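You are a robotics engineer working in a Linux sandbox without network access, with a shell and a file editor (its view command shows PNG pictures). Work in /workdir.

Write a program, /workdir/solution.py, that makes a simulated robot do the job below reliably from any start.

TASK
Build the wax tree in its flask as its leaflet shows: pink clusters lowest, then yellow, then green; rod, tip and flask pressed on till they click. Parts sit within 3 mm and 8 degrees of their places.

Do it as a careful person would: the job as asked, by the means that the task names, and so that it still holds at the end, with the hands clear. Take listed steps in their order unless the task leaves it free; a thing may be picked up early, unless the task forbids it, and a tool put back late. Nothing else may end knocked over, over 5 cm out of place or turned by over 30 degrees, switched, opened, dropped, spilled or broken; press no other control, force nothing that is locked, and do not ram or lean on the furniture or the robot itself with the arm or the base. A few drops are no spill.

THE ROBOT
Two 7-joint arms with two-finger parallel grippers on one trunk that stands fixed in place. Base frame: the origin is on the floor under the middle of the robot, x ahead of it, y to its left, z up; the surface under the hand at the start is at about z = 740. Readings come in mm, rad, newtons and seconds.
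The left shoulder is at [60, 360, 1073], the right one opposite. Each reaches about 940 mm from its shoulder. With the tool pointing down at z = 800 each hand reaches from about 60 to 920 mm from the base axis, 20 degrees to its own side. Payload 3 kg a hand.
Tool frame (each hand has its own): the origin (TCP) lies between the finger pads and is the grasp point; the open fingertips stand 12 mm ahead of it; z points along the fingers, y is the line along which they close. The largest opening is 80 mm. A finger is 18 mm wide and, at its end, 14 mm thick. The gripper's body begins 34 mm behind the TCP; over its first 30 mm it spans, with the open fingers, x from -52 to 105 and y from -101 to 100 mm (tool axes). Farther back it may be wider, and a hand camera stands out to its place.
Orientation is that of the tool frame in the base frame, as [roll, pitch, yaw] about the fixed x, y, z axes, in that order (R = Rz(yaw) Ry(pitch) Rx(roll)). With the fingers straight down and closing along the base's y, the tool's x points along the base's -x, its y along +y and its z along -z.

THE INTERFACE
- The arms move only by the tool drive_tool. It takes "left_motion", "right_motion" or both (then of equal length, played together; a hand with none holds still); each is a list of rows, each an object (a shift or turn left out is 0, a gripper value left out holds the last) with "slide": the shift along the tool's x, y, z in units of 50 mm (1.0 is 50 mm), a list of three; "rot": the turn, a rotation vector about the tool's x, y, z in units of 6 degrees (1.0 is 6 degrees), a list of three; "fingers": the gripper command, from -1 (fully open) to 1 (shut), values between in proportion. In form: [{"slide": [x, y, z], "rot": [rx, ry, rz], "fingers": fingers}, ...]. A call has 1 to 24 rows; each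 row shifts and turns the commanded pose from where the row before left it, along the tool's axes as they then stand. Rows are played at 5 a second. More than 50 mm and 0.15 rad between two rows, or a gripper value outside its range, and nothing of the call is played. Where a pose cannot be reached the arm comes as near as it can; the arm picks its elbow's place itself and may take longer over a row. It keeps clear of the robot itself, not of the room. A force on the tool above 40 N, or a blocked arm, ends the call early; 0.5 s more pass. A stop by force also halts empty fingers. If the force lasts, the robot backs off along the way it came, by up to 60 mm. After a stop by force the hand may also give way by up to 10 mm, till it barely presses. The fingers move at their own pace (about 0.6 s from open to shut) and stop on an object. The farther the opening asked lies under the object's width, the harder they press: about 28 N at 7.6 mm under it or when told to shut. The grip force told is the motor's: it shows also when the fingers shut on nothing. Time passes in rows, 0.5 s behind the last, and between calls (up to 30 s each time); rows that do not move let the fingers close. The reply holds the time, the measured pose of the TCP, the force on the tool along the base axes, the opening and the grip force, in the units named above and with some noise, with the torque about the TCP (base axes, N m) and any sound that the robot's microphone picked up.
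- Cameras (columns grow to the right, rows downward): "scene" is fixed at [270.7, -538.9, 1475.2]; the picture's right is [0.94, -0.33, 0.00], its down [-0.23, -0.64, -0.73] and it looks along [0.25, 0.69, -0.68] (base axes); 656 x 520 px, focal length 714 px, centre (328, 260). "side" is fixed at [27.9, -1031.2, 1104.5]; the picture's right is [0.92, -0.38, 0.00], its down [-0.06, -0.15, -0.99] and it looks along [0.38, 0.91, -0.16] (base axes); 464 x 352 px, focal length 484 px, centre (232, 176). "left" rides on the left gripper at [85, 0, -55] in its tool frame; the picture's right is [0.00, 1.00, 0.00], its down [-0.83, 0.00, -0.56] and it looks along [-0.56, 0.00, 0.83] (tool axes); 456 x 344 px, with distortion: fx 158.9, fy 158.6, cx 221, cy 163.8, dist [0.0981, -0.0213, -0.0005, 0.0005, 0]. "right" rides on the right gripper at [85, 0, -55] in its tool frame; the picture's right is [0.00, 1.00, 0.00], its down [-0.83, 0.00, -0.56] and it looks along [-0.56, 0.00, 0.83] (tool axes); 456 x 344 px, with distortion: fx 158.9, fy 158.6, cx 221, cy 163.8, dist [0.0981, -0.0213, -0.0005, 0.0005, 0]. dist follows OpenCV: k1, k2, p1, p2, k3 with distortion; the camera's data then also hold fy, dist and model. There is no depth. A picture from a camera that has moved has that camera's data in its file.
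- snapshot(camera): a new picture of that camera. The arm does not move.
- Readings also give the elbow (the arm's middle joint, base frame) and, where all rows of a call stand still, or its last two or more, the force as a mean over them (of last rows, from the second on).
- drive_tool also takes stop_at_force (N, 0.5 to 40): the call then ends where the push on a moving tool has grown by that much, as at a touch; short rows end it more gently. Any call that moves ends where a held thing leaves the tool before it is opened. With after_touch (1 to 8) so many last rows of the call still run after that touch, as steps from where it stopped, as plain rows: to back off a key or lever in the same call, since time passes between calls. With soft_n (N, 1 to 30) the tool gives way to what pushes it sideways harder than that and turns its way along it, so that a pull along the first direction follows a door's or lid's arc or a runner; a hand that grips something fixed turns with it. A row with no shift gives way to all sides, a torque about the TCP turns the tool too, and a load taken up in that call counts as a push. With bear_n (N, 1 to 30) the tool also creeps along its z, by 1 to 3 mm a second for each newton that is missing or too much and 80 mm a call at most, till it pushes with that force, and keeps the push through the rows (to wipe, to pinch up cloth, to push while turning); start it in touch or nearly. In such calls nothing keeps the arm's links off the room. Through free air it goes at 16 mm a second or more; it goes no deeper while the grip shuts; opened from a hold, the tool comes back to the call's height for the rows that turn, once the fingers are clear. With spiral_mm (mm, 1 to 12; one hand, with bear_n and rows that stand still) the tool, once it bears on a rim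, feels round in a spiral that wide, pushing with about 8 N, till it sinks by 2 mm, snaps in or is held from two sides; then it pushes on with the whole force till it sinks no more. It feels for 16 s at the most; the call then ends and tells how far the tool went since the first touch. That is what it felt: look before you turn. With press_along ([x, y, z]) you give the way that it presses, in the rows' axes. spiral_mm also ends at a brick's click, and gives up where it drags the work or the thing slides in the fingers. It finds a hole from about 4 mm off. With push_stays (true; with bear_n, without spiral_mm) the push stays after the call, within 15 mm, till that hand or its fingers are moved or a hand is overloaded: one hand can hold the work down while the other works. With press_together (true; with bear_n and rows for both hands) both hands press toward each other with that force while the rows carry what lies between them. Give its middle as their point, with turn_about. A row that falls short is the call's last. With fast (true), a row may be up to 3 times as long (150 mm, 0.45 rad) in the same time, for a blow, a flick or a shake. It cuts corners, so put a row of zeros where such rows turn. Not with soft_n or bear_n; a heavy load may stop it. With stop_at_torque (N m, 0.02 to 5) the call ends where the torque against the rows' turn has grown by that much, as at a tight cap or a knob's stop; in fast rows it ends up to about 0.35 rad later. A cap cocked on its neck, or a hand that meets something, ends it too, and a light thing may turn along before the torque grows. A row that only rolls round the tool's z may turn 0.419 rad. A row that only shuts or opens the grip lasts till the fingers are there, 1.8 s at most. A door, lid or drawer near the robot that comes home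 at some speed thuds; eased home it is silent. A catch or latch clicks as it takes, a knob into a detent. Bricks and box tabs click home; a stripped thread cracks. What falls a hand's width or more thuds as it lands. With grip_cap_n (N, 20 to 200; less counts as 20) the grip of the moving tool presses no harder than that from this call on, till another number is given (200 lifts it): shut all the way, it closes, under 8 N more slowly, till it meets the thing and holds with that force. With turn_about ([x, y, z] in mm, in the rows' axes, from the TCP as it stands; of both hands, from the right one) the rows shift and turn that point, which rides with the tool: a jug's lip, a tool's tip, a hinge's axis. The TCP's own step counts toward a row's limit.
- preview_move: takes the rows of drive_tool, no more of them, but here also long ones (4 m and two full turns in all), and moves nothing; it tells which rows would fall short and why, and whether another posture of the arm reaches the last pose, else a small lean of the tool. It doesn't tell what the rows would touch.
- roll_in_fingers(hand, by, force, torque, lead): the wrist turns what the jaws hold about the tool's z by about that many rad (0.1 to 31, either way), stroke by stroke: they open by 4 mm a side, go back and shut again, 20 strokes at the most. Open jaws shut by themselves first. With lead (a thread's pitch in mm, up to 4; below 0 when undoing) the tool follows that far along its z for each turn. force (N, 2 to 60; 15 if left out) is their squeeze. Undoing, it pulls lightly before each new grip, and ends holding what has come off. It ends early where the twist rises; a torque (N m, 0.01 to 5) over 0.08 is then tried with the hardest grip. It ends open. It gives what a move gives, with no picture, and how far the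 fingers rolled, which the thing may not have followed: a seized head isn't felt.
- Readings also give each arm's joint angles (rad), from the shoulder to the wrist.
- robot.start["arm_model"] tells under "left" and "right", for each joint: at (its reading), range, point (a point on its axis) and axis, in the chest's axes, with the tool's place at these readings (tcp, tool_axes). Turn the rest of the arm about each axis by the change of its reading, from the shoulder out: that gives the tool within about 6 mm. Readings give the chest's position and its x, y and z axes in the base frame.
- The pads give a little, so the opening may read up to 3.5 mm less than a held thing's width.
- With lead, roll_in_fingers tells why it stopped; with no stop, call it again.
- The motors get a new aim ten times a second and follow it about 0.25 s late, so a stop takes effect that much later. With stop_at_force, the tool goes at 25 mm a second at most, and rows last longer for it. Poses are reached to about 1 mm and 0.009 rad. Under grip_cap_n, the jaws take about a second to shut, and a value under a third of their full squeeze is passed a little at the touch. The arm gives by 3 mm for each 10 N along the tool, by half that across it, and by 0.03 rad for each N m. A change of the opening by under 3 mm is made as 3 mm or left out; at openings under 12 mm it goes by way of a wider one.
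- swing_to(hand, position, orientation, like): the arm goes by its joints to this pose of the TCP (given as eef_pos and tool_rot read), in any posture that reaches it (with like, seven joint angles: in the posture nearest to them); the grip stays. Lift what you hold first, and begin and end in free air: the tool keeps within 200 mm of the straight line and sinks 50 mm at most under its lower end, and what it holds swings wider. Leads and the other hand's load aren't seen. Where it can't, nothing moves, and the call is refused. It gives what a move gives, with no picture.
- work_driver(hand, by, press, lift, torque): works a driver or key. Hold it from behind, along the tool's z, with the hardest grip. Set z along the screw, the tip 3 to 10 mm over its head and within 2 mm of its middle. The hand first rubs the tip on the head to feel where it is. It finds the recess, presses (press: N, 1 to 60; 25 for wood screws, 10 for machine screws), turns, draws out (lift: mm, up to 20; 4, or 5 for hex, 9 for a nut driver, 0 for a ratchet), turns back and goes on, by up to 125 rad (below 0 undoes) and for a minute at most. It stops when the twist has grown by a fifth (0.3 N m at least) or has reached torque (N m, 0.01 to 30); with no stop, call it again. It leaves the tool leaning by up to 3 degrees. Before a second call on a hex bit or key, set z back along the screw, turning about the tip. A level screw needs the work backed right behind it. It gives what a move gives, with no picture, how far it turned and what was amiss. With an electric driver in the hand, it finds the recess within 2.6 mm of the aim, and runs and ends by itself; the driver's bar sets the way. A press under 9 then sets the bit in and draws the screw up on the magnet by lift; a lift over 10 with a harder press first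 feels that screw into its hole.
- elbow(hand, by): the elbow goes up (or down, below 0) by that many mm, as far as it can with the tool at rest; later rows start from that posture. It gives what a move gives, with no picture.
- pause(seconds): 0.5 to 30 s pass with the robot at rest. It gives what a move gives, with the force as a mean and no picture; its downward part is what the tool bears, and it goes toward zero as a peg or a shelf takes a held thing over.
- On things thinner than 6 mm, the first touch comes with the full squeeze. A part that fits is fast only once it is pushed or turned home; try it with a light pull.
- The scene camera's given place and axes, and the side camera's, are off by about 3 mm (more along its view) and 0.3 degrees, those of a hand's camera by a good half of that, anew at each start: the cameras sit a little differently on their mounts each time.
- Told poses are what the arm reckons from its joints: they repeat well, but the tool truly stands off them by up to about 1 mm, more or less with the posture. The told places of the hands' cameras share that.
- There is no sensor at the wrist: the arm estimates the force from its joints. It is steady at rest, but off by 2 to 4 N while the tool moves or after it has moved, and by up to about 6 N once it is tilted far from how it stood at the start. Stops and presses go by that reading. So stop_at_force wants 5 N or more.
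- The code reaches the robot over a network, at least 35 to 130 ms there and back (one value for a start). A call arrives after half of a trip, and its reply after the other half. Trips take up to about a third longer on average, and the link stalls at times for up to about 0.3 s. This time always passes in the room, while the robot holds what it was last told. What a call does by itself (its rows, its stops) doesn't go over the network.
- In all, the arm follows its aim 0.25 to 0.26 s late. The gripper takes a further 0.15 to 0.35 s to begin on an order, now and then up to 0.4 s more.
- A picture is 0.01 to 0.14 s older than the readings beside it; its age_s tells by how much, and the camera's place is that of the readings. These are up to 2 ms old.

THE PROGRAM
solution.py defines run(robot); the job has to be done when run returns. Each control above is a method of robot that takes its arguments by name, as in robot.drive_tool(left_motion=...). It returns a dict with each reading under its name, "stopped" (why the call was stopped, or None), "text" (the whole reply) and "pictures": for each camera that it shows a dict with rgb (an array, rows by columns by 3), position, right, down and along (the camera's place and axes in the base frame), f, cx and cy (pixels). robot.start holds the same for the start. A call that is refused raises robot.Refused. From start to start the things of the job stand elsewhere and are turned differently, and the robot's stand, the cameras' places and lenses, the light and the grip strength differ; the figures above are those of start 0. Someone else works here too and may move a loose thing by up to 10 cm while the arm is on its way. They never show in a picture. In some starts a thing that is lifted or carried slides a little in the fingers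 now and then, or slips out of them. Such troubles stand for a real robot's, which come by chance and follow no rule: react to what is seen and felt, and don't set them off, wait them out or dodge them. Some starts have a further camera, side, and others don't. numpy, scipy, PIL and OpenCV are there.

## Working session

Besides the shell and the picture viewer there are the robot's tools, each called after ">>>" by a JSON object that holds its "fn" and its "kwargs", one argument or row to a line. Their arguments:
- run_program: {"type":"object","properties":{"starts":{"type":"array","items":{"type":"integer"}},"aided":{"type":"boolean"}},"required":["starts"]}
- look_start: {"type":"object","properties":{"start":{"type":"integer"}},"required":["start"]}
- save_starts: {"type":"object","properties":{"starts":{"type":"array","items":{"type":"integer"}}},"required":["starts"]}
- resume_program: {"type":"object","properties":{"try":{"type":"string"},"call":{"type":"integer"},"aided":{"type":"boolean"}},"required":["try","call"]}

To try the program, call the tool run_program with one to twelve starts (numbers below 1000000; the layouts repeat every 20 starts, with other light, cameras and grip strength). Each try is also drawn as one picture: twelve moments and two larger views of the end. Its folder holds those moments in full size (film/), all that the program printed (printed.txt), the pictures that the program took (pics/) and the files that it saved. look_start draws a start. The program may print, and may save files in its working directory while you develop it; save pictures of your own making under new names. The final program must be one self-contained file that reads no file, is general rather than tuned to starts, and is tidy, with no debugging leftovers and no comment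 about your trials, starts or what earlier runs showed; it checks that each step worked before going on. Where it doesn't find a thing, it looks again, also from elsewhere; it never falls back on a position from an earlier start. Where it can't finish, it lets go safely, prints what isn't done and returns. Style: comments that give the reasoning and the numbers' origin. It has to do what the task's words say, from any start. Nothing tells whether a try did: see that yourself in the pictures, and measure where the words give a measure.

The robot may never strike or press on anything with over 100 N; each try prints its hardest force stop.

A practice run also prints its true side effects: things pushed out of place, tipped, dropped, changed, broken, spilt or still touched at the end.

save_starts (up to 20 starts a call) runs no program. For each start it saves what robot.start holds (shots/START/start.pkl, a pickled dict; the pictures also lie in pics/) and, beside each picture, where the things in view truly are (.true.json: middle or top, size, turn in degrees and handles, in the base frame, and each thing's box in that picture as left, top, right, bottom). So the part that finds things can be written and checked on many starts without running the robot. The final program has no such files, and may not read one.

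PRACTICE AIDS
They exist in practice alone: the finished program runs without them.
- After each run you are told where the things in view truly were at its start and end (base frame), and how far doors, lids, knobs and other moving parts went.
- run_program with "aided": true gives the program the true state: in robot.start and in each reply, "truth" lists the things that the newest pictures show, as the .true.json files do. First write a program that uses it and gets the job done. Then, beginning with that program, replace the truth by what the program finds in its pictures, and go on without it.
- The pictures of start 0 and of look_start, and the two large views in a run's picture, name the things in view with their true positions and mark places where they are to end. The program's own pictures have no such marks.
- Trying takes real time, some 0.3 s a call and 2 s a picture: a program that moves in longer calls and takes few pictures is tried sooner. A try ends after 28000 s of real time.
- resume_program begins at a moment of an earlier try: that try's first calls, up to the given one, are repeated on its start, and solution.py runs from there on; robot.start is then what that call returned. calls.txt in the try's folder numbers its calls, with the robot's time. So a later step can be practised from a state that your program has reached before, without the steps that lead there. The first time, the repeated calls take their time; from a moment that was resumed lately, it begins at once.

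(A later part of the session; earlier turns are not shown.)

```bash
cd /workdir && cat src/f_plan.py src/b_shapes.py src/z_dev.py
```

```text
# -------------------------------------------------------------------------------------- planning
# Where the jaws meet a cluster: its length as they read it, and the turns from its long axis at
# which they close on the tips of its patterns just as they do along that axis.
SPANS = {'pink': (46.2, (0, -32, 32)), 'yellow': (45.0, (0, -24, 24)),
         'green': (46.8, (0, -18, 18, -36, 36))}
HUB_WIDTH = 16.55
YAWS = deg(np.arange(0, 360, 15))


class Grip(NamedTuple):
    """A way to take a part. One that is not good only serves to put the part down elsewhere."""
    cost: float
    frame: np.ndarray       # the part's frame, or one that is the same by the part's symmetry
    hold: np.ndarray        # that frame in the tool's axes
    width: float
    opening: float
    good: bool
    tipping: tuple = ()     # for a part that has to be tipped over first: its way, in its own frame

    def tool(self):
        return self.frame @ np.linalg.inv(self.hold)

    def tipped(self, edge, toward, lift=1.0):
        """The same grip, for tipping the part by a quarter turn over that edge of it.
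        Unless it is lifted, the table bears it all the way: a heavy part would droop in the pads."""
        steps = [pose(edge + UP * lift * min(1, angle), turn(np.cross(UP, toward) * angle))
                 for angle in deg(np.arange(15, 91, 15))]
        return self._replace(tipping=tuple(np.linalg.inv(self.frame) @ steps @ shifted(self.frame, -edge)))

    def arc(self):
        """The tool's poses while tipping, as far as the hand's body stays off the table."""
        tools = [self.frame @ step @ np.linalg.inv(self.hold) for step in self.tipping]
        return [tool for tool in tools if place(tool, np.vstack(BODY))[:, 2].min() > TABLE + 12]


def fallen_grips(part):
    """A sleeve or tip is tipped from its top onto its side, and from its side onto its foot.
    Where the hand has no room to lean, it is first carried elsewhere."""
    middle, axis, small = part.middle(), part.frame[:3, 2], part.kind == 'tip'
    radius, length = ROUND[part.kind]
    # The hand begins with its camera just off the table. Both parts go over by themselves from
    # 75 degrees on, but off its dome the tip needs all 90. It is lifted as far as the hand needs.
    lean, lift = (-25, 1) if not small else (-24, 11 if part.lies() else 31)

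    def grip(height, yaw, pitch, width, good):
        depth = 7 - pitch / 7 if small else 6       # the fingertips stay 2 off the table
        tool = pose(middle + height * UP, hand_axes(yaw, deg(pitch))) @ pose([0, 0, -depth])
        return Grip(20 * (not good), part.frame, np.linalg.inv(tool) @ part.frame,
                    width, min(width + 20, 80), good)

    to_foot = np.arctan2(-axis[1], -axis[0])
    for yaw in (to_foot, to_foot + np.pi) if part.lies() else YAWS:
        toward = turn(yaw * UP)[:, 0]
        yield grip(0, yaw, 0, 2 * radius, False)
        if part.lies() and not small:
            yield grip(radius - 2, yaw + np.pi / 2, 0, length, False)
        if toward @ axis < 0.5:
            edge = [*middle[:2], TABLE] + toward * ((part.corners() - middle) @ toward).max()
            yield grip(0, yaw, lean, 2 * radius, True).tipped(edge, toward, lift)


def grips(part):
    """All ways to take the part where it is."""
    kind = part.kind

    def grip(cost, frame, height, at, yaw, pitch, width, good=False):
        """The tool, turned so in that frame, with its point `at` on the part's axis."""
        axes, good = hand_axes(yaw, deg(pitch)), good or pitch == 0
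        hold = np.linalg.inv(pose(height * UP - axes @ at, axes))
        opening = min(width + (9 if kind in CLUSTERS else 20), 80)
        return Grip(cost + abs(pitch) / 5 + 20 * (not good), frame, hold, width, opening, good)

    if kind in CLUSTERS:
        length, turns = SPANS[kind]
        for yaw in (0, np.pi):
            for off, pitch in itertools.product(turns, (0, 8, -8, 15, -15, 22, -22, 30, -30)):
                # The fingertips stay 1.5 to 2 off the table; leaning pads take hold near their low corner.
                yield grip(abs(off) / 10, part.frame, 2.6 if pitch else 2, (-pitch / 4, 0, 12),
                           yaw + deg(90 + off), pitch, length)
            if kind != 'green':     # the green hooks would wedge on an upright pad
                yield grip(6, part.frame, 2, (0, 0, 12), yaw, 0, HUB_WIDTH)
            # Only the pads' corners go down between the fans. That leaves 3 mm to the green hooks,
            # which would crack in the jaws, so there it is the last resort.
            for off, pitch in itertools.product((0,) if kind == 'green' else (0, 12, -12), (26, 32, 38)):
                yield grip(25 if kind == 'green' else 5 + abs(off) / 3, part.frame, 7.3, (-5.5, 0, 12),
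                           yaw + deg(off), pitch, HUB_WIDTH)
    elif kind == 'flask' and part.lies():
        # Rolled by more than 17 degrees round the flask, the lower finger would meet the table.
        for end, roll in itertools.product((part.frame[:3, 2], -part.frame[:3, 2]), (0, 10, -10, 17, -17)):
            axes = np.stack([-UP, np.cross(end, -UP), end], 1) @ turn(deg(roll) * UP)
            frame = pose(part.middle() - end * FLASK_LENGTH / 2, axes)
            # Leaning out over one end, the hand can stand the flask up by leaning the other way.
            for pitch in (-45, -55, -65):
                yield grip(abs(roll) / 3, frame, FLASK_LENGTH - 13, (0, 0, 2), 0, pitch, 60, True
                           ).tipped(frame[:3, 3] - FLASK_RADIUS * UP, -end)
            for pitch, height in itertools.product((-76, -90), (63, 83, 43)):
                yield grip(abs(roll) / 3 + abs(height - 63) / 4, frame, height, (0, 0, 6), 0, pitch, 60)
    elif kind == 'flask':
        # Closing across the last grip, whose jaws have centred the flask the other way.
        for yaw in YAWS:
            yield grip(8 * abs(np.cos(yaw)), part.frame, 110, (0, 0, 0), yaw, 0, 60)
    elif kind in ROUND and part.frame[2, 2] < 0.5:
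        yield from fallen_grips(part)
    elif part.lies():
        # A rod that has fallen goes into the base with the hand level and the camera on top.
        for height in (84, 70, 56):
            yield grip((84 - height) / 4, part.frame, height, (0, 0, 8), np.pi, 90, 10, True)
            yield grip(abs(height - 56) / 4, part.frame, height, (0, 0, 8), 0, -90, 10)
    else:
        # The rod is taken as deep as the palm allows, and the soft sleeve by its wall.
        height, at, width, pitches = {
            'rod': (84, (0, 0, 0), 10, (0,)), 'tip': (3, (0, 0, 12), 16.6, (0, 15, 30, -15)),
            'base': (5, (0, 0, 12), 73, (0, 15)), 'sleeve': (27, (0, 30, 0), 5, (0, 15, -15))}[kind]
        for yaw, pitch in itertools.product(YAWS, pitches):
            slant = abs(part.frame[2, :3] @ hand_axes(yaw)[:, 1])     # the jaws had better close level
            yield grip(50 * slant, part.frame, height + abs(pitch) / 8, at, yaw, pitch, width)


def twist_tools(middle, yaw, pitches):
    """Poses for pinching a cluster on the rod by its length."""
    return [pose(middle, hand_axes(yaw + side, deg(pitch))) @ pose([0, 0, -7])
            for side in (np.pi / 2, -np.pi / 2) for pitch in pitches]


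def hand_pieces(opening, load):
    """(piece in the tool's axes, room that it needs) for the hand and what it holds."""
    near = finger_shape(opening) + [place(hold, np.vstack(part.shape)) for part, hold in load.items()]
    return [(piece, 2.5) for piece in near] + [(piece, 7.0) for piece in BODY]


def wall_gap(arm, joints, tool, pieces, room):
    """Room to spare toward the wall and the leaflet, for the hand and the forearm."""
    corners = place(tool, np.vstack([piece for piece, _ in pieces]))
    return min(room.gap(corners), room.gap(arm.forearm(joints)) - 55) - 7


def things_gap(tool, pieces, tops):
    """Room to spare toward the table and toward the points `tops`, from there upward."""
    gap = place(tool, np.vstack(BODY))[:, 2].min() - TABLE - 7
    for piece, margin in pieces:
        corners = place(tool, piece)
        near = tops[np.all((tops > corners.min(0) - 25), axis=1)
                    & np.all(tops[:, :2] < corners[:, :2].max(0) + 25, axis=1)]
        if gap >= 0 and len(near):
            faces = ConvexHull(np.vstack([corners, corners + 400 * UP])).equations
            gap = min(gap, (near @ faces[:, :3].T + faces[:, 3]).max(1).min() - margin)
    return gap


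def clearance(arm, tool, opening, load, room, tops, then=()):
    """Room to spare, in mm, for the hand to come straight down to the pose; below 0 it can't.

    tops: points on all that it must not touch. then: poses that it has to pass next.
    """
    pieces, gap, joints = hand_pieces(opening, load), np.inf, None
    way = [shifted(tool, height * UP) for height in np.linspace(max(TABLE + 190 - tool[2, 3], 80), 0, 4)]
    if len(then):
        way += [*then, shifted(then[-1], 60 * UP), shifted(then[-1], 120 * UP)]
    for step in way:
        joints = arm.solve(step) if joints is None else arm.reach(step, joints)
        if joints is None or arm.slack(joints) < 0.07:     # a closer look may still turn the aim
            return -np.inf
        gap = min(gap, wall_gap(arm, joints, step, pieces, room))
    for step in (tool, *then):
        gap = min(gap, things_gap(step, pieces, tops)) if gap >= 0 else gap
    return gap


def grip_gap(arm, grip, room, tops):
    """The clearance of a grip, and of the place to which it tips the part."""
    arc = grip.arc()
    if arc:
        foot = (arc[-1] @ grip.hold)[:3, 3]
        if not room.inside(foot, 50) or np.linalg.norm((tops - foot)[:, :2], axis=1).min() < 45:
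            return -1
    return clearance(arm, grip.tool(), grip.opening, {}, room, tops, arc)


def cheapest(options, gap_of):
    """Of (cost, option) pairs the one that is cheapest once tight room counts; None if none fits."""
    best, least = None, np.inf
    for cost, option in sorted(options, key=lambda pair: pair[0]):
        if cost >= least:
            break
        gap = gap_of(*option)
        cost += max(0, 10 - gap)
        if gap >= 0 and cost < least:
            best, least = option, cost
    return best


# ---------------------------------------------------------------------------------------- shapes
# A shape is a list of convex pieces, each given by its corners. The sizes are measured on the
# parts' coloured outlines. A part's origin is the middle of its foot; a cluster's long axis is its x.

def circle(radius, z, count=20):
    angles = np.arange(count) * 2 * np.pi / count
    return np.stack([radius * np.cos(angles), radius * np.sin(angles), np.full(count, z)], 1)


def cylinder(radius, foot, top, count=20):
    return np.vstack([circle(radius, foot, count), circle(radius, top, count)])


def lathed(profile, count):
    """A round body from (radius, height) pairs, in short pieces that bend with the lens."""
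    return [np.vstack([circle(*low, count), circle(*high, count)])
            for low, high in zip(profile, profile[1:])]


def tube(outer, inner, height, count):
    rings = np.stack([circle(r, z, count) for r in (outer, inner) for z in (0, height)], 1)
    return [np.vstack([rings[i - 1], rings[i]]) for i in range(count)]


def box(xs, ys, zs):
    return np.array(list(itertools.product(xs, ys, zs)), float)


def upright_disc(middle, radius, thickness):
    return cylinder(radius, -thickness / 2, thickness / 2, 12)[:, [0, 2, 1]] + middle


def ball(middle, radius):
    return np.vstack([circle(radius * np.cos(a), radius * np.sin(a), 10)
                      for a in deg([-70, -35, 0, 35, 70])]) + middle


def cluster(pattern, angles):
    """A hub with a fan of like patterns on either side."""
    return tube(8.5, 5.75, 11, 12) + [piece @ turn(deg(side + angle) * UP).T
                                      for side in (0, 180) for angle in angles for piece in pattern]


STALK = box((8, 14), (-0.8, 0.8), (4.7, 6.3))
HOOK = [box((9, 14.2), (-1.2, 1.2), (0.6, 10.7)), box((13, 17.6), (-1.1, 1.1), (1, 4.5)),
        box((17, 23.5), (-0.2, 0.2), (3.6, 4.2))]
HUB, ROD_LENGTH, FLASK_LENGTH, FLASK_RADIUS = 11.0, 111.0, 126.0, 30.0
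SLEEVE_LENGTH, SLEEVE_RADIUS, TIP_LENGTH, TIP_RADIUS = 34.0, 32.2, 14.5, 8.2
CLUSTERS = ('pink', 'yellow', 'green')
SHAPES = {
    'pink': cluster([STALK, ball([17.6, 0, 6], 5.8)], (-31, 0, 31)),
    'yellow': cluster([STALK, upright_disc([17.4, 0, 6.1], 4.6, 2.7)], (-35, -11.7, 11.7, 35)),
    'green': cluster(HOOK, (-36.5, -18.2, 0, 18.2, 36.5)),
    'base': [cylinder(36.6, 2.2, 14.8, 32)],
    'rod': [cylinder(4.5, 0, 10, 12), cylinder(7.3, 10, 15.3)]      # stub and collar
    + lathed([(4.85, z) for z in [*np.arange(14, 103, HUB), 107.5]] + [(3.5, ROD_LENGTH)], 12),
    'tip': [np.vstack([cylinder(TIP_RADIUS, 0, 12.3), circle(4, TIP_LENGTH)])],
    'flask': lathed([(FLASK_RADIUS, z) for z in np.linspace(0, FLASK_LENGTH, 10)], 28),
    'sleeve': tube(SLEEVE_RADIUS, 31, 12, 24)       # its foot is thin-walled and goes over the flask
    + [piece + 12 * UP for piece in tube(SLEEVE_RADIUS, 27.6, SLEEVE_LENGTH - 12, 24)],
    # A flask that stands mirrors the table. All that shows of it is its bright upper rim or,
    # in the shade of the palm, its dark mouth.
    'rim': [piece + (FLASK_LENGTH - 0.3) * UP for piece in tube(FLASK_RADIUS, 28, 0.3, 36)],
    'mouth': [cylinder(27.4, FLASK_LENGTH - 0.3, FLASK_LENGTH, 36)],
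}


def finger_shape(opening):
    """The two fingers in the tool's axes: a pad, and an arm that slopes out to the body."""
    finger = [box((-9, 9), (0, 14), (-6, 12)),
              np.vstack([box((-9, 9), (1, 15), (-4,)), box((-11, 11), (8, 27), (-34,))])]
    return [(piece + [0, opening / 2, 0]) * [1, side, 1] for piece in finger for side in (1, -1)]


BODY = [np.vstack([box((-18, 18), (-102, 102), (-34,)), box((-31, 31), (-102, 102), (-80, -100))]),
        box((-52, -28), (-15, 15), (-82, -45)),                                  # plug
        box((74, 110), (-18, 18), (-82, -46)),                                   # camera
        np.vstack([box((25,), (-9, 9), (-99, -91)), box((80,), (-9, 9), (-74, -66))]),  # its stalk
        box((-30, 30), (0, 90), (-150, -110)),                                   # wrist socket
        cylinder(48, -265, -100, 8)]                                             # wrist


# ======== dev instrumentation
import pickle, time, traceback
np.set_printoptions(precision=1, suppress=True, linewidth=200)
KIND = {'bead': 'pink', 'disc': 'yellow', 'earring': 'green', 'sprue base': 'base', 'sprue rod': 'rod', 'wax tip': 'tip', 'casting': 'flask', 'flask sleeve': 'sleeve'}
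G = dict(truth=[], n=0, t=0, log=[], maxtries=None)
def P(*a): print('[%d %.0fs]' % (G['n'], G['t']), *a)
def true_of(part, frame=None):
    m = Part(part.kind, part.frame if frame is None else frame).middle()
    c = [t for t in G['truth'] if any(t['name'].startswith(n) and k == part.kind for n, k in KIND.items())]
    if not c: return ''
    t = min(c, key=lambda t: np.linalg.norm(m - t['centre']))
    f = part.frame if frame is None else frame
    lying = part.kind == 'flask' and abs(f[2, 2]) < .5
    dz = m[2] - t['centre'][2] if lying else f[2, 3] - t['foot_top_z'][0]
    dy = np.degrees(wrap(yaw_of(f) - deg(t['yaw']), np.pi)) if part.kind in CLUSTERS else 0
    return 'err %.1f %.1f %.1f yaw %.1f tilt %s' % (*(m - t['centre'])[:2], dz, dy, t['tilt'])
class Spy:
    def __init__(self, robot): self._r = robot; self.start = robot.start; self.Refused = robot.Refused
    def __getattr__(self, name):
        def call(**k):
            G['n'] += 1
            r = getattr(self._r, name)(**k)
            if r.get('truth'): G['truth'] = r['truth']
            if 'time' in r: G['t'] = r['time']
            if k.get('spiral_mm'): print('spiral at', G['n'], r['left_eef_pos'], str(r['stopped'])[29:70])
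            if r.get('stopped'): P('STOP', name, str(r['stopped']).split(';')[0].replace('the force on the tool ', '')[11:100], r.get('left_eef_pos'), r.get('left_ft_force'), r.get('left_joint angles') if 'blocked' in r['stopped'] else '')
            for line in r['text'].splitlines():
                if line.startswith('heard'): P(line)
            return r
        return call
_look = Bench.look
def look(self, arm):
    v = _look(self, arm)
    for p, hold in arm.load.items():
        c = [t for t in G['truth'] if any(t['name'].startswith(n) and k == p.kind for n, k in KIND.items())]
        if c:
            m = Part(p.kind, p.frame, SHAPES[p.kind]).middle(); t = min(c, key=lambda t: np.linalg.norm(m - t['centre']))
            P('  INHAND', p.kind, (t['centre'] - m) @ arm.tool[:3, :3], 'tilt', t['tilt'], arm.opening, arm.squeeze)
    G['log'].append((G['n'], arm.side, {**v.picture, 'rgb': cv2.imencode('.jpg', v.picture['rgb'][..., ::-1], [cv2.IMWRITE_JPEG_QUALITY, 99, cv2.IMWRITE_JPEG_SAMPLING_FACTOR, cv2.IMWRITE_JPEG_SAMPLING_FACTOR_444])[1]}, arm.tool.copy(), arm.opening, arm.mount.copy(), [(p.kind, p.frame.copy(), p.state) for p in self.parts], G['truth'])); return v
Bench.look = look
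_fit = fit
def fit(part, views, others, free='xyw', reach=6.0):
    G['ov'] = _fit(part, views, others, free, reach); G['fr'] = part.frame; return G['ov']
_measure = Bench.measure
def measure(self, part, views, free, reach=6.0, others=None):
    try: return _measure(self, part, views, free, reach, others)
    finally:
        ov = G['ov'] or -1
        if not G.get('quiet') or ov < .6:
            P('  meas', part.kind, part.state, free, 'ov %.2f' % ov, 'd', (G['fr'] - part.frame)[:3, 3], 'rot', np.degrees(turn_of(G['fr'][:3, :3] @ part.frame[:3, :3].T)), true_of(part, G['fr']))
Bench.measure = measure
_inspect = Bench.inspect
def inspect(self, view):
    G['quiet'] = True
    try: _inspect(self, view)
    finally: G['quiet'] = False
Bench.inspect = inspect
_pick = Bench.take
def pick(self, arm, part, grip):
    P('PICK', arm.side, part.kind, part.middle(), 'cost %.0f w %.1f' % (grip.cost, grip.width), 'z', grip.tool()[:3, 2].round(2).tolist())
    r = _pick(self, arm, part, grip); P('  holds', arm.opening, arm.squeeze, r); return r
Bench.take = pick
_rel = Bench.release
def release(self, arm, state):
    part, = arm.load; P('RELEASE', part.kind, state, 'tcp', arm.tool[:3, 3], 'grip', arm.opening, arm.squeeze); _rel(self, arm, state)
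Bench.release = release
_survey = Bench.survey
def survey(self):
    _survey(self); P('SURVEY', len(self.parts), 'missing', [k for k in KIT if len(self.of(k)) < KIT[k]], 'left', self.room.left, 'ceil', self.ceiling(self.left), self.ceiling(self.right))
Bench.survey = survey
_rt = Job.read_turns
def read_turns(self):
    r = _rt(self); foot = self.built('rod').frame[:2, 3]
    T = sorted((t for t in G['truth'] if 'cluster' in t['name'] and np.linalg.norm(np.array(t['centre'][:2]) - foot) < 6), key=lambda t: t['centre'][2])
    d = self.deviations(); e = [wrap(yaw_of(p.frame) - deg(t['yaw']), np.pi) for p, t in zip(self.stack(), T)]
    P('TURNS', r, np.degrees(d - d[0]).round(), 'err', np.degrees(e).round(), 'match', G.get('m')); return r
Job.read_turns = read_turns
_mt = match_turns
def match_turns(part, view, others, play):
    m, w, s = _mt(part, view, others, play)
    if part.frame[2, 3] >= max(o.frame[2, 3] for o in others if o.kind in CLUSTERS):
        i = m.argmax(); far = np.abs(wrap(np.arange(180) - i, 180)) > 8; G['m'] = '%.2f far %.2f without %.2f shift %s' % (m.max(), m[far].max(), w, s[:2])
    return m, w, s
_tw = Job.twist
def twist(self, level, angle):
    P('TWIST', level, np.degrees(angle).round()); n = G['n']; _tw(self, level, angle)
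    if G['n'] == n: print('no room to twist')
Job.twist = twist
_cl = Bench.check_load
def check_load(self, view, slack=3.0):
    part, = self.left.load; z = part.frame[2, 3]; _cl(self, view, slack)
    if abs(part.frame[2, 3] - z) > .5: print('slid', part.kind, round(z - part.frame[2, 3]), 'at', G['n'])
Bench.check_load = check_load
_ph = Arm.push_home
def push_home(self):
    n = G['n']; r = _ph(self); P('PUSH', r, 'calls', G['n'] - n, self.tool[:3, 3]); return r
Arm.push_home = push_home
_se = Bench.swap_ends
def swap_ends(self, s, views):
    ov = [fit(Part('sleeve', f), views, self.besides(s), free_axes(s), 3) or 0 for f in (s.frame, s.frame @ pose(34 * UP, turn([np.pi, 0, 0])))]
    print('ends', G['n'], s.frame[:3, 2], '%.3f %.3f' % tuple(ov)); return _se(self, s, views)
Bench.swap_ends = swap_ends
_sl = Arm.slide
def slide(self, target, pace=20.0, **o):
    d = (target - self.tool)[:3, 3]; r = _sl(self, target, pace, **o)
    P('   slide', int('stop_at_force' in o), pace, d.round(1).tolist(), (target - self.tool)[:3, 3].round(1).tolist(), '%.1f' % (60 * angle_between(target, self.tool))); return r
Arm.slide = slide
def verdict():
    j = G['job']; b = j.of('base')
    if not b or not G['log'][-1][7]: return
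    lv = {}
    for e in G['log']:
        base = [t for t in e[7] if t['name'] == 'sprue base']
        for t in e[7]:
            if base and np.linalg.norm(np.subtract(t['centre'], base[0]['centre'])[:2]) < 8 and t['centre'][2] < 880:
                key = round((t['centre'][2] - 765.5) / 11) if 'cluster' in t['name'] else t['name'].split()[-1]
                lv[key] = (t, np.linalg.norm(np.subtract(t['centre'], base[0]['centre'])[:2]))
    if 0 in lv: print('yaws', [round(wrap(lv[k][0]['yaw'] - lv[0][0]['yaw'] - 90 * k, 180)) for k in range(8) if k in lv], 'tilts', [lv[k][0]['tilt'] for k in range(8) if k in lv])
    print(' '.join('%s z%.0f t%s d%.0f' % (k, lv[k][0]['foot_top_z'][0], lv[k][0]['tilt'], lv[k][1]) for k in ('rod', 'tip', 'flask', 'sleeve') if k in lv))
_run = run
_init = Job.__init__
def init(self, robot): _init(self, robot); G['job'] = self
Job.__init__ = init
def run(robot):
    if 'arm_model' not in robot.start: robot.start.update({k: v for k, v in START.items() if k not in robot.start})
    import io, contextlib
    t0 = time.process_time(); buf = io.StringIO()
    with contextlib.redirect_stdout(buf):
        try: _run(Spy(robot)); verdict()
        except Exception: print(traceback.format_exc())
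    open('log.txt', 'w').write(buf.getvalue())
    lines = buf.getvalue().splitlines()
    print('\n'.join(l[:130] for l in (lines[-40:] if G.get('all') else [l for l in lines if not l.startswith("[")][-G.get("tail", 14):])))
    P('cpu %.0f' % (time.process_time() - t0))
    room = G['job'].room
    pickle.dump((G['log'], room and room.__dict__), open('data.pkl', 'wb'))
```

View /workdir/runs/072_start1022/film.png

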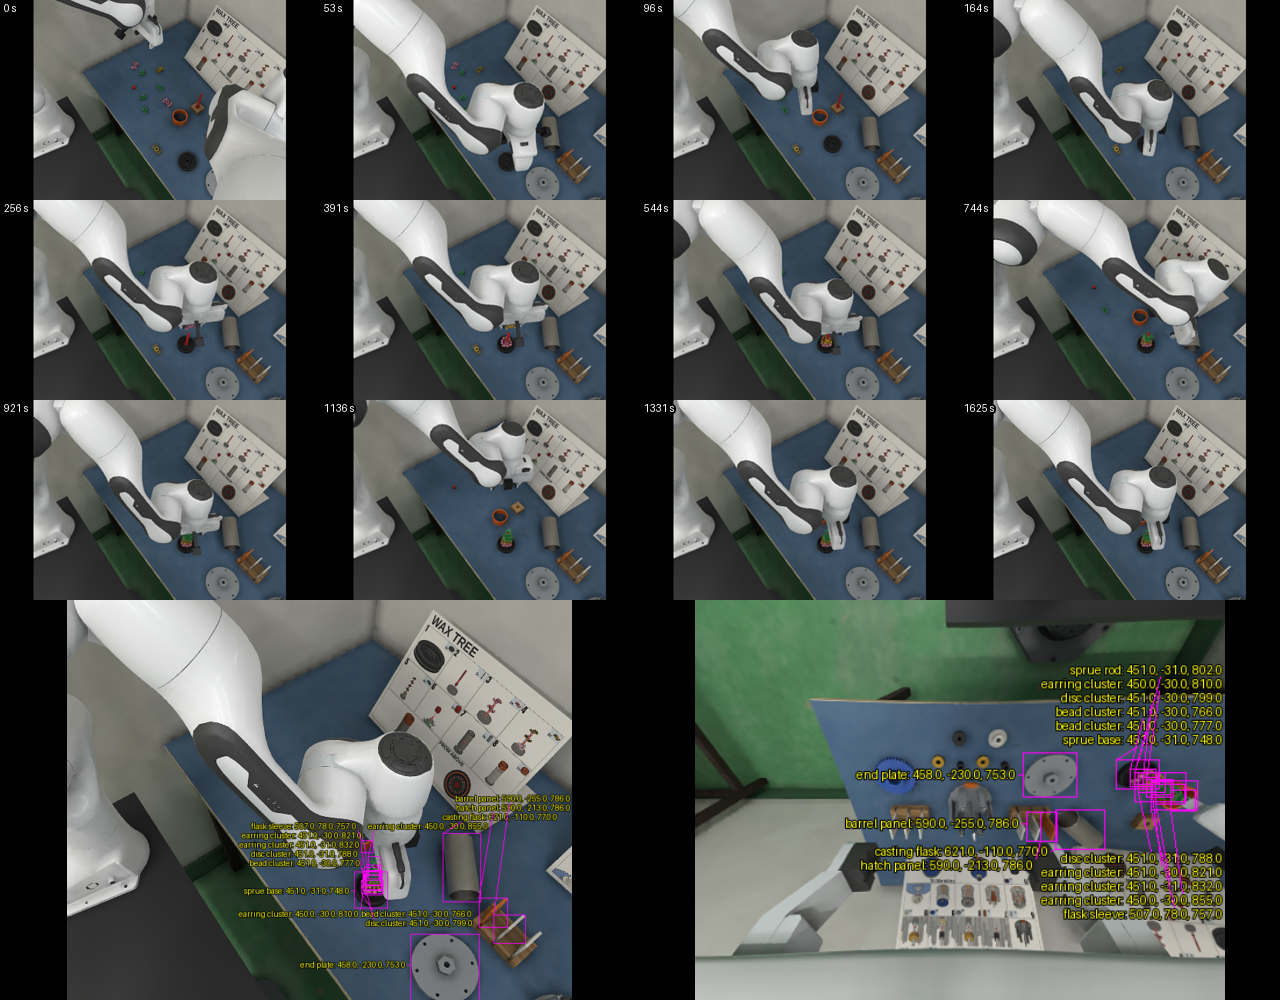

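```bash
cd /workdir && cat m2.py off.py ed.py mk.sh rs2.sh; ls runs/072_start1022/pics | grep png | wc -l; wc -l runs/072_start1022/calls.txt runs/072_start1026/calls.txt; sed -n 1,8p runs/072_start1022/calls.txt | cut -c1-250
```

```text
import cv2,sys,numpy as np
# m2.py RUNDIR cols scale n n n
d,cols,sc=sys.argv[1],int(sys.argv[2]),float(sys.argv[3]); ims=[]
import glob
for n in sys.argv[4:]:
    x=glob.glob(f'{d}/pics/{int(n):03d}_*.png')[0]
    im=cv2.resize(cv2.imread(x),(int(456*sc),int(344*sc)),interpolation=cv2.INTER_CUBIC if sc>1 else cv2.INTER_AREA); cv2.putText(im,n,(4,14),0,.45,(0,255,255),1); ims.append(im)
while len(ims)%cols: ims.append(ims[0]*0)
cv2.imwrite('v/a.png',np.vstack([np.hstack(ims[i:i+cols]) for i in range(0,len(ims),cols)]))
# offline helpers: views from the pictures of an unaided run
import json,glob,cv2,numpy as np,sys,os
exec(open('/workdir/solution.py').read().split('def run(robot)')[0])
CAM=np.array([[0,1,0],[-0.829,0,-0.559],[-0.559,0,0.829]]); CAM/=np.linalg.norm(CAM,axis=1,keepdims=True)
def nums(d): return sorted(int(os.path.basename(f).split('_')[0]) for f in glob.glob(d+'/pics/*_left.png'))
def pic(d,n):
    f=f'{d}/pics/{n:03d}_left'
    p=json.load(open(f+'.json')); p['rgb']=cv2.imread(f+'.png')[...,::-1].copy()
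    told=np.array([p[k] for k in ('right','down','along')]); R=Rotation.from_matrix(told.T@CAM).as_matrix()
    return p,pose(np.array(p['position'])-R@[85,0,-55],R)
def view(d,n,opening=80,mount=np.zeros(6)):
    p,t=pic(d,n); v=View(p,t,opening,mount); v.tool=t; return v
def setup(d):
    import pickle
    if os.path.exists(d+'/setup.pkl'): return pickle.load(open(d+'/setup.pkl','rb'))
    ns=[n for n in nums(d) if n>0][:9]; views=[view(d,n) for n in ns]
    room=Room(views[:6])
    for v in views: v.scenery=room.scenery()
    parts=[]
    for k,c in KIT.items(): parts+=find(k,c,views[:6],room,parts)
    m=calibrate(views,parts); pickle.dump(m,open(d+'/setup.pkl','wb')); return m
def degrade(rgb,level=1,rng=np.random.default_rng(0),gain=None):
    """darker and grainier than any camera seen so far"""
    if not level: return rgb
    x=rgb.astype(np.float32)*(gain or .7)
    lum=cv2.GaussianBlur(rng.normal(size=x.shape[:2]).astype(np.float32),(0,0),.5); ch=cv2.GaussianBlur(rng.normal(size=x.shape).astype(np.float32),(0,0),1.0)
    return np.clip(x+level*(2.8*lum[...,None]/lum.std()+1.2*ch/ch.std()),0,255).round().astype(np.uint8)
def logged(e,room=None,level=0):
    pic={**e[2],'rgb':degrade(cv2.imdecode(e[2]['rgb'],1)[...,::-1],level)}; v=View(pic,e[3],e[4],e[5]); v.tool=e[3]
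    if room: r=Room.__new__(Room); r.__dict__=room; v.scenery=r.scenery() if 'leaflet' in room else {}
    parts=[]
    for k,f,s in e[6]: parts.append(Part(k,f.copy())); parts[-1].state=s
    return v,parts
def sub(f,a,b):
    f='/workdir/src/'+f; s=open(f).read(); assert s.count(a)==1,(f,a,s.count(a)); open(f,'w').write(s.replace(a,b))
def between(f,a,b,new):
    """replace from the start of a up to (not including) b"""
    f='/workdir/src/'+f; s=open(f).read(); assert s.count(a)==1,(f,a,s.count(a)); i=s.index(a); j=s.index(b,i) if b else len(s); open(f,'w').write(s[:i]+new+s[j:])
#!/bin/sh
# mk.sh [dev]: builds solution.py from src
cd /workdir; cat src/[a-y]_*.py > solution.py; [ "$1" = dev ] && cat src/z_dev.py >> solution.py; python3 -m py_compile solution.py
#!/bin/sh
# rs2.sh START files... : dev build + START + files
cd /workdir; ./mk.sh dev; python3 -c "
import pickle
s=pickle.load(open('shots/$1/start.pkl','rb')); print('\nSTART=%r'%{k:s[k] for k in ('arm_model','chest position','chest axes')})" >> solution.py
shift; cat "$@" >> solution.py; python3 -m py_compile solution.py
246
 1071 runs/072_start1022/calls.txt
  914 runs/072_start1026/calls.txt
 1985 total
1 2.2 s swing_to
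2 3.2 s drive_tool
3 4.5 s swing_to
4 5.5 s drive_tool
5 5.6 s snapshot
6 7.3 s swing_to
7 8.2 s drive_tool
8 8.3 s snapshot
```

```bash
cd /workdir && grep snapshot runs/072_start1022/calls.txt | awk '$2>900 && $2<1100' | tr '\n' ';'; ls runs/072_start1022/pics | grep png | sed -n 95,130p | tr '\n' ' '
```

```text
582 902.3 s snapshot;585 906.4 s snapshot;591 921.1 s snapshot;597 930.5 s snapshot;601 934.9 s snapshot;604 937.6 s snapshot;607 941.0 s snapshot;610 944.5 s snapshot;613 948.8 s snapshot;616 952.7 s snapshot;619 958.9 s snapshot;622 962.9 s snapshot;625 966.8 s snapshot;631 981.9 s snapshot;637 991.6 s snapshot;641 996.2 s snapshot;644 998.9 s snapshot;647 1001.6 s snapshot;650 1004.4 s snapshot;653 1007.1 s snapshot;656 1009.8 s snapshot;659 1016.2 s snapshot;662 1020.2 s snapshot;665 1024.2 s snapshot;670 1037.9 s snapshot;676 1046.8 s snapshot;680 1051.2 s snapshot;683 1055.2 s snapshot;686 1058.0 s snapshot;689 1062.3 s snapshot;692 1065.3 s snapshot;695 1067.7 s snapshot;698 1074.0 s snapshot;701 1078.1 s snapshot;704 1082.0 s snapshot;709 1095.3 s snapshot;352_left.png 357_left.png 367_left.png 373_left.png 381_left.png 388_left.png 394_left.png 398_left.png 403_left.png 413_left.png 417_left.png 425_left.png 432_left.png 438_left.png 442_left.png 447_left.png 458_left.png 464_left.png 472_left.png 479_left.png 485_left.png 489_left.png 494_left.png 505_left.png 509_left.png 517_left.png 523_left.png 530_left.png 534_left.png 539_left.png 549_left.png 555_left.png 563_left.png 569_left.png 573_left.png 576_left.png 
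```

```bash
cd /workdir && sed -n 545,592p runs/072_start1022/calls.txt | tr '\n' ';'; python3 m2.py runs/072_start1022 3 1 549 555 563 569 573 576 591 597 631
```

```text
545 850.0 s drive_tool;546 850.0 s snapshot;547 859.1 s swing_to;548 860.1 s drive_tool;549 860.9 s drive_tool;550 863.9 s drive_tool;551 864.0 s snapshot;552 865.1 s drive_tool;553 868.0 s swing_to;554 869.0 s drive_tool;555 869.8 s drive_tool;556 872.8 s drive_tool;557 872.8 s snapshot;558 874.1 s drive_tool;559 876.0 s swing_to;560 877.0 s drive_tool;561 877.0 s snapshot;562 878.7 s swing_to;563 879.7 s drive_tool;564 879.8 s snapshot;565 881.5 s swing_to;566 882.5 s drive_tool;567 882.6 s snapshot;568 884.4 s swing_to;569 885.3 s drive_tool;570 885.4 s snapshot;571 887.1 s swing_to;572 888.1 s drive_tool;573 888.1 s snapshot;574 890.2 s swing_to;575 891.9 s drive_tool;576 892.0 s snapshot;577 897.3 s swing_to;578 898.3 s drive_tool;579 898.4 s snapshot;580 901.3 s swing_to;581 902.2 s drive_tool;582 902.3 s snapshot;583 905.2 s swing_to;584 906.3 s drive_tool;585 906.4 s snapshot;586 910.9 s drive_tool;587 916.1 s swing_to;588 917.1 s drive_tool;589 917.8 s drive_tool;590 921.0 s drive_tool;591 921.1 s snapshot;592 922.5 s drive_tool;Traceback (most recent call last):
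  File "/workdir/m2.py", line 6, in <module>
    x=glob.glob(f'{d}/pics/{int(n):03d}_*.png')[0]
      ~~~~~~~~~~~~~~~~~~~~~~~~~~~~~~~~~~~~~~~~~^^^
IndexError: list index out of range
```

View /workdir/v/a.png

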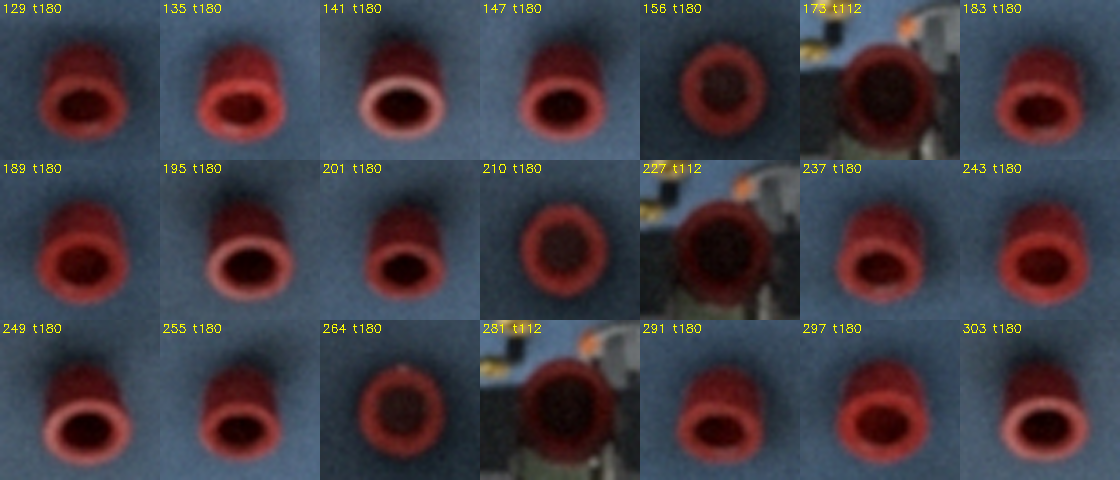

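```bash
cd /workdir && sed -n 515,552p runs/072_start1022/calls.txt | tr '\n' ';'; python3 m2.py runs/072_start1022 3 1 517 523 530 534 539 549 555 563 569
```

```text
515 810.0 s drive_tool;516 810.8 s drive_tool;517 814.4 s drive_tool;518 814.5 s snapshot;519 815.9 s drive_tool;520 819.1 s swing_to;521 820.1 s drive_tool;522 820.1 s snapshot;523 821.7 s swing_to;524 822.6 s drive_tool;525 822.7 s snapshot;526 825.0 s swing_to;527 826.8 s drive_tool;528 826.8 s snapshot;529 828.6 s swing_to;530 829.6 s drive_tool;531 829.7 s snapshot;532 831.4 s swing_to;533 832.4 s drive_tool;534 832.4 s snapshot;535 834.5 s swing_to;536 836.2 s drive_tool;537 836.3 s snapshot;538 841.0 s swing_to;539 842.0 s drive_tool;540 842.1 s snapshot;541 845.0 s swing_to;542 846.0 s drive_tool;543 846.1 s snapshot;544 849.0 s swing_to;545 850.0 s drive_tool;546 850.0 s snapshot;547 859.1 s swing_to;548 860.1 s drive_tool;549 860.9 s drive_tool;550 863.9 s drive_tool;551 864.0 s snapshot;552 865.1 s drive_tool;
```

View /workdir/v/a.png

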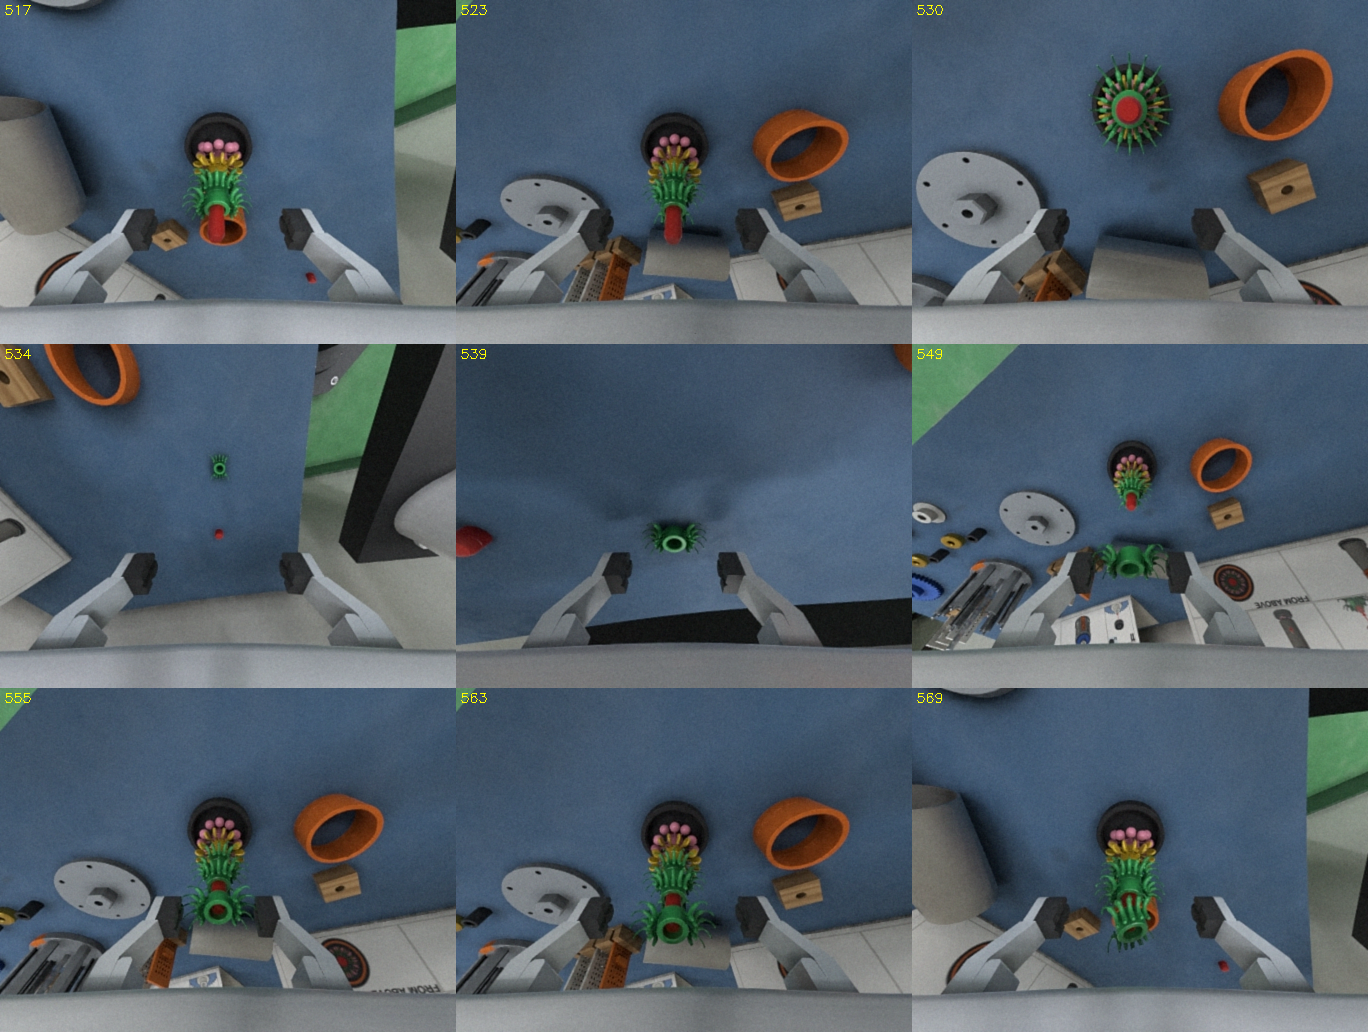

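View /workdir/runs/072_start1026/film.png

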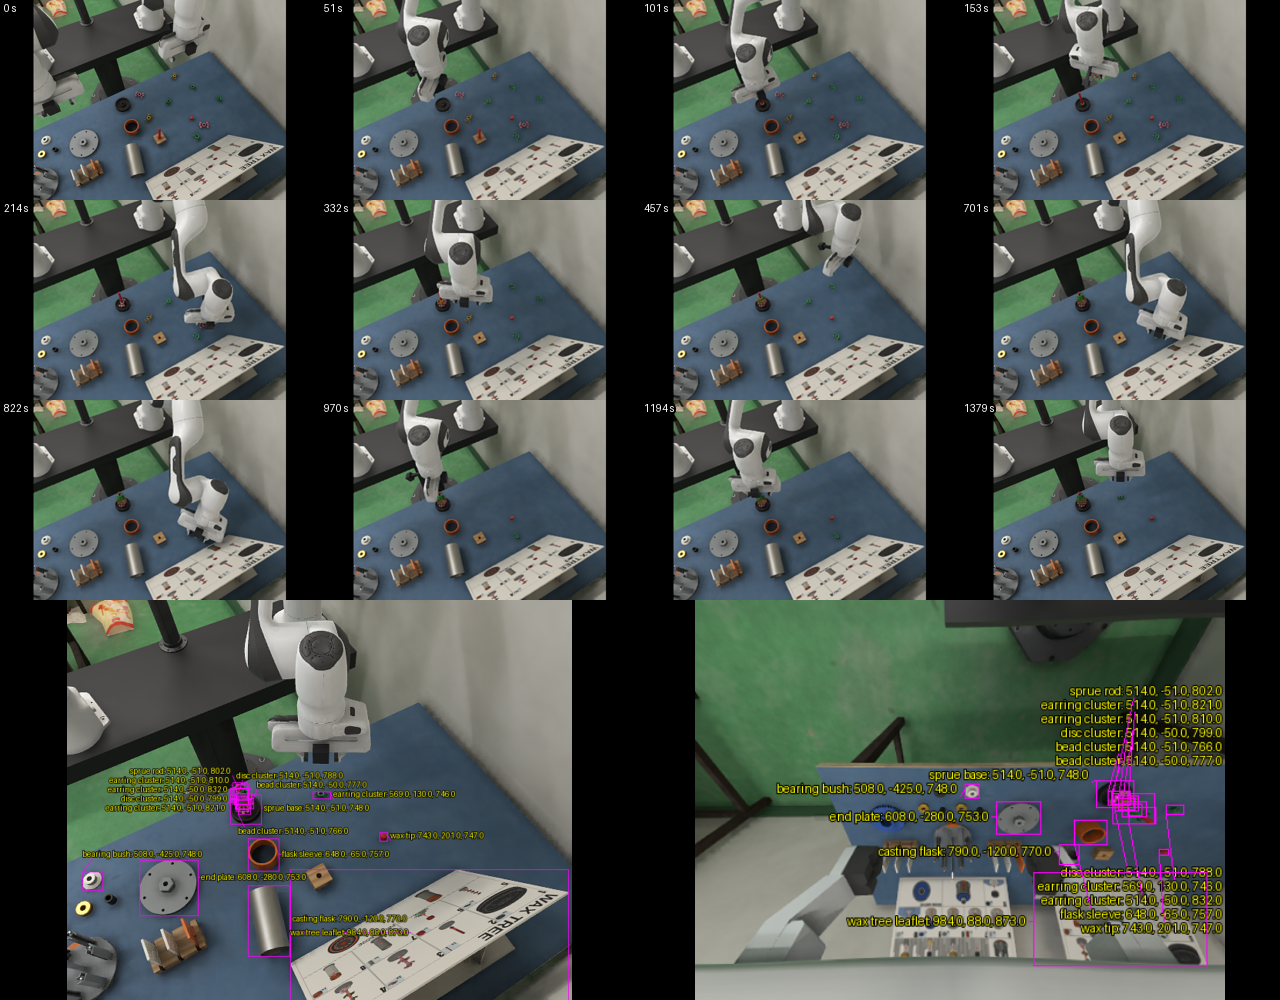

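```bash
cd /workdir && grep snapshot runs/072_start1026/calls.txt | awk '$2>650' | awk '{printf "%s@%s ",$1,$2}'; echo; ls runs/072_start1026/pics | grep png | sed -n '75,$p' | tr '\n' ' ' | sed 's/_left.png//g'
```

```text
435@651.3 438@655.2 443@669.7 449@678.6 455@686.9 459@691.8 464@701.3 483@725.0 486@729.1 489@731.8 492@734.6 495@739.0 498@741.3 501@748.1 504@752.1 507@756.1 512@771.1 518@780.1 524@788.4 528@795.2 533@804.5 553@828.8 556@831.5 559@835.6 562@838.5 565@842.7 568@846.6 571@853.4 574@857.3 577@861.3 582@876.1 588@885.0 594@893.3 598@899.1 603@908.5 622@931.3 625@934.1 628@938.2 631@941.2 634@944.0 637@946.3 640@953.0 643@957.0 646@961.0 651@975.2 657@984.1 663@992.4 667@1000.6 672@1010.2 691@1034.7 694@1037.4 697@1041.5 700@1044.4 703@1047.2 706@1049.7 709@1056.6 712@1060.6 715@1064.6 720@1079.4 726@1088.4 732@1096.7 736@1104.7 741@1114.1 760@1138.9 763@1141.5 766@1145.7 769@1148.6 772@1152.9 775@1155.5 778@1162.4 781@1166.3 784@1170.3 789@1185.2 795@1194.1 801@1202.4 805@1208.2 810@1217.6 828@1240.0 836@1257.7 839@1261.5 842@1264.2 845@1267.6 848@1271.2 851@1274.1 854@1278.0 857@1284.5 860@1288.5 863@1292.4 868@1307.3 874@1316.2 880@1324.6 884@1329.4 889@1340.7 898@1352.3 905@1360.3 909@1365.4 
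469 472 475 478 481 484 490 496 502 506 512 531 534 537 540 544 547 550 553 556 561 568 574 578 583 604 607 610 613 616 619 622 625 628 634 640 646 650 655 675 678 681 684 687 690 693 696 699 705 711 717 721 726 746 749 752 755 758 761 764 767 770 776 782 788 792 797 817 820 823 826 829 832 835 838 841 846 853 859 863 868 886 895 898 901 904 907 910 913 916 919 922 927 933 940 944 949 958 965 969 
```

```bash
cd /workdir && python3 m2.py runs/072_start1026 3 1 512 583 655 726 797 868 886 949 958 965 969; sed -n 459,483p runs/072_start1026/calls.txt | tr '\n' ';'; echo; sed -n 805,830p runs/072_start1026/calls.txt | tr '\n' ';'; echo;  sed -n 884,914p runs/072_start1026/calls.txt | tr '\n' ';'
```

```text
459 691.8 s snapshot;460 693.0 s swing_to;461 694.0 s drive_tool;462 695.2 s drive_tool;463 701.3 s drive_tool;464 701.3 s snapshot;465 702.5 s drive_tool;466 703.9 s drive_tool;467 704.9 s drive_tool;468 706.1 s drive_tool;469 707.3 s drive_tool;470 708.5 s drive_tool;471 709.8 s drive_tool;472 711.0 s drive_tool;473 712.2 s drive_tool;474 713.5 s drive_tool;475 714.5 s drive_tool;476 715.7 s drive_tool;477 717.0 s drive_tool;478 718.0 s drive_tool;479 719.2 s drive_tool;480 721.2 s drive_tool;481 724.0 s swing_to;482 724.9 s drive_tool;483 725.0 s snapshot;
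805 1208.2 s snapshot;806 1209.3 s swing_to;807 1210.3 s drive_tool;808 1211.5 s drive_tool;809 1217.5 s drive_tool;810 1217.6 s snapshot;811 1218.9 s drive_tool;812 1220.3 s drive_tool;813 1221.5 s drive_tool;814 1222.9 s drive_tool;815 1224.1 s drive_tool;816 1225.2 s drive_tool;817 1226.6 s drive_tool;818 1227.6 s drive_tool;819 1228.6 s drive_tool;820 1229.8 s drive_tool;821 1231.0 s drive_tool;822 1232.0 s drive_tool;823 1233.2 s drive_tool;824 1234.8 s drive_tool;825 1236.6 s drive_tool;826 1239.0 s swing_to;827 1240.0 s drive_tool;828 1240.0 s snapshot;829 1245.9 s drive_tool;830 1249.7 s drive_tool;
884 1329.4 s snapshot;885 1332.4 s swing_to;886 1333.4 s drive_tool;887 1334.6 s drive_tool;888 1340.7 s drive_tool;889 1340.7 s snapshot;890 1341.9 s drive_tool;891 1343.2 s drive_tool;892 1344.3 s drive_tool;893 1345.6 s drive_tool;894 1347.2 s drive_tool;895 1348.9 s drive_tool;896 1351.3 s swing_to;897 1352.2 s drive_tool;898 1352.3 s snapshot;899 1354.5 s drive_tool;900 1355.5 s drive_tool;901 1356.4 s drive_tool;902 1357.4 s drive_tool;903 1359.2 s drive_tool;904 1360.2 s drive_tool;905 1360.3 s snapshot;906 1361.6 s drive_tool;907 1363.6 s swing_to;908 1365.3 s drive_tool;909 1365.4 s snapshot;910 1371.3 s drive_tool;911 1375.0 s drive_tool;912 1376.0 s drive_tool;913 1377.4 s drive_tool;914 1379.1 s drive_tool;
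```

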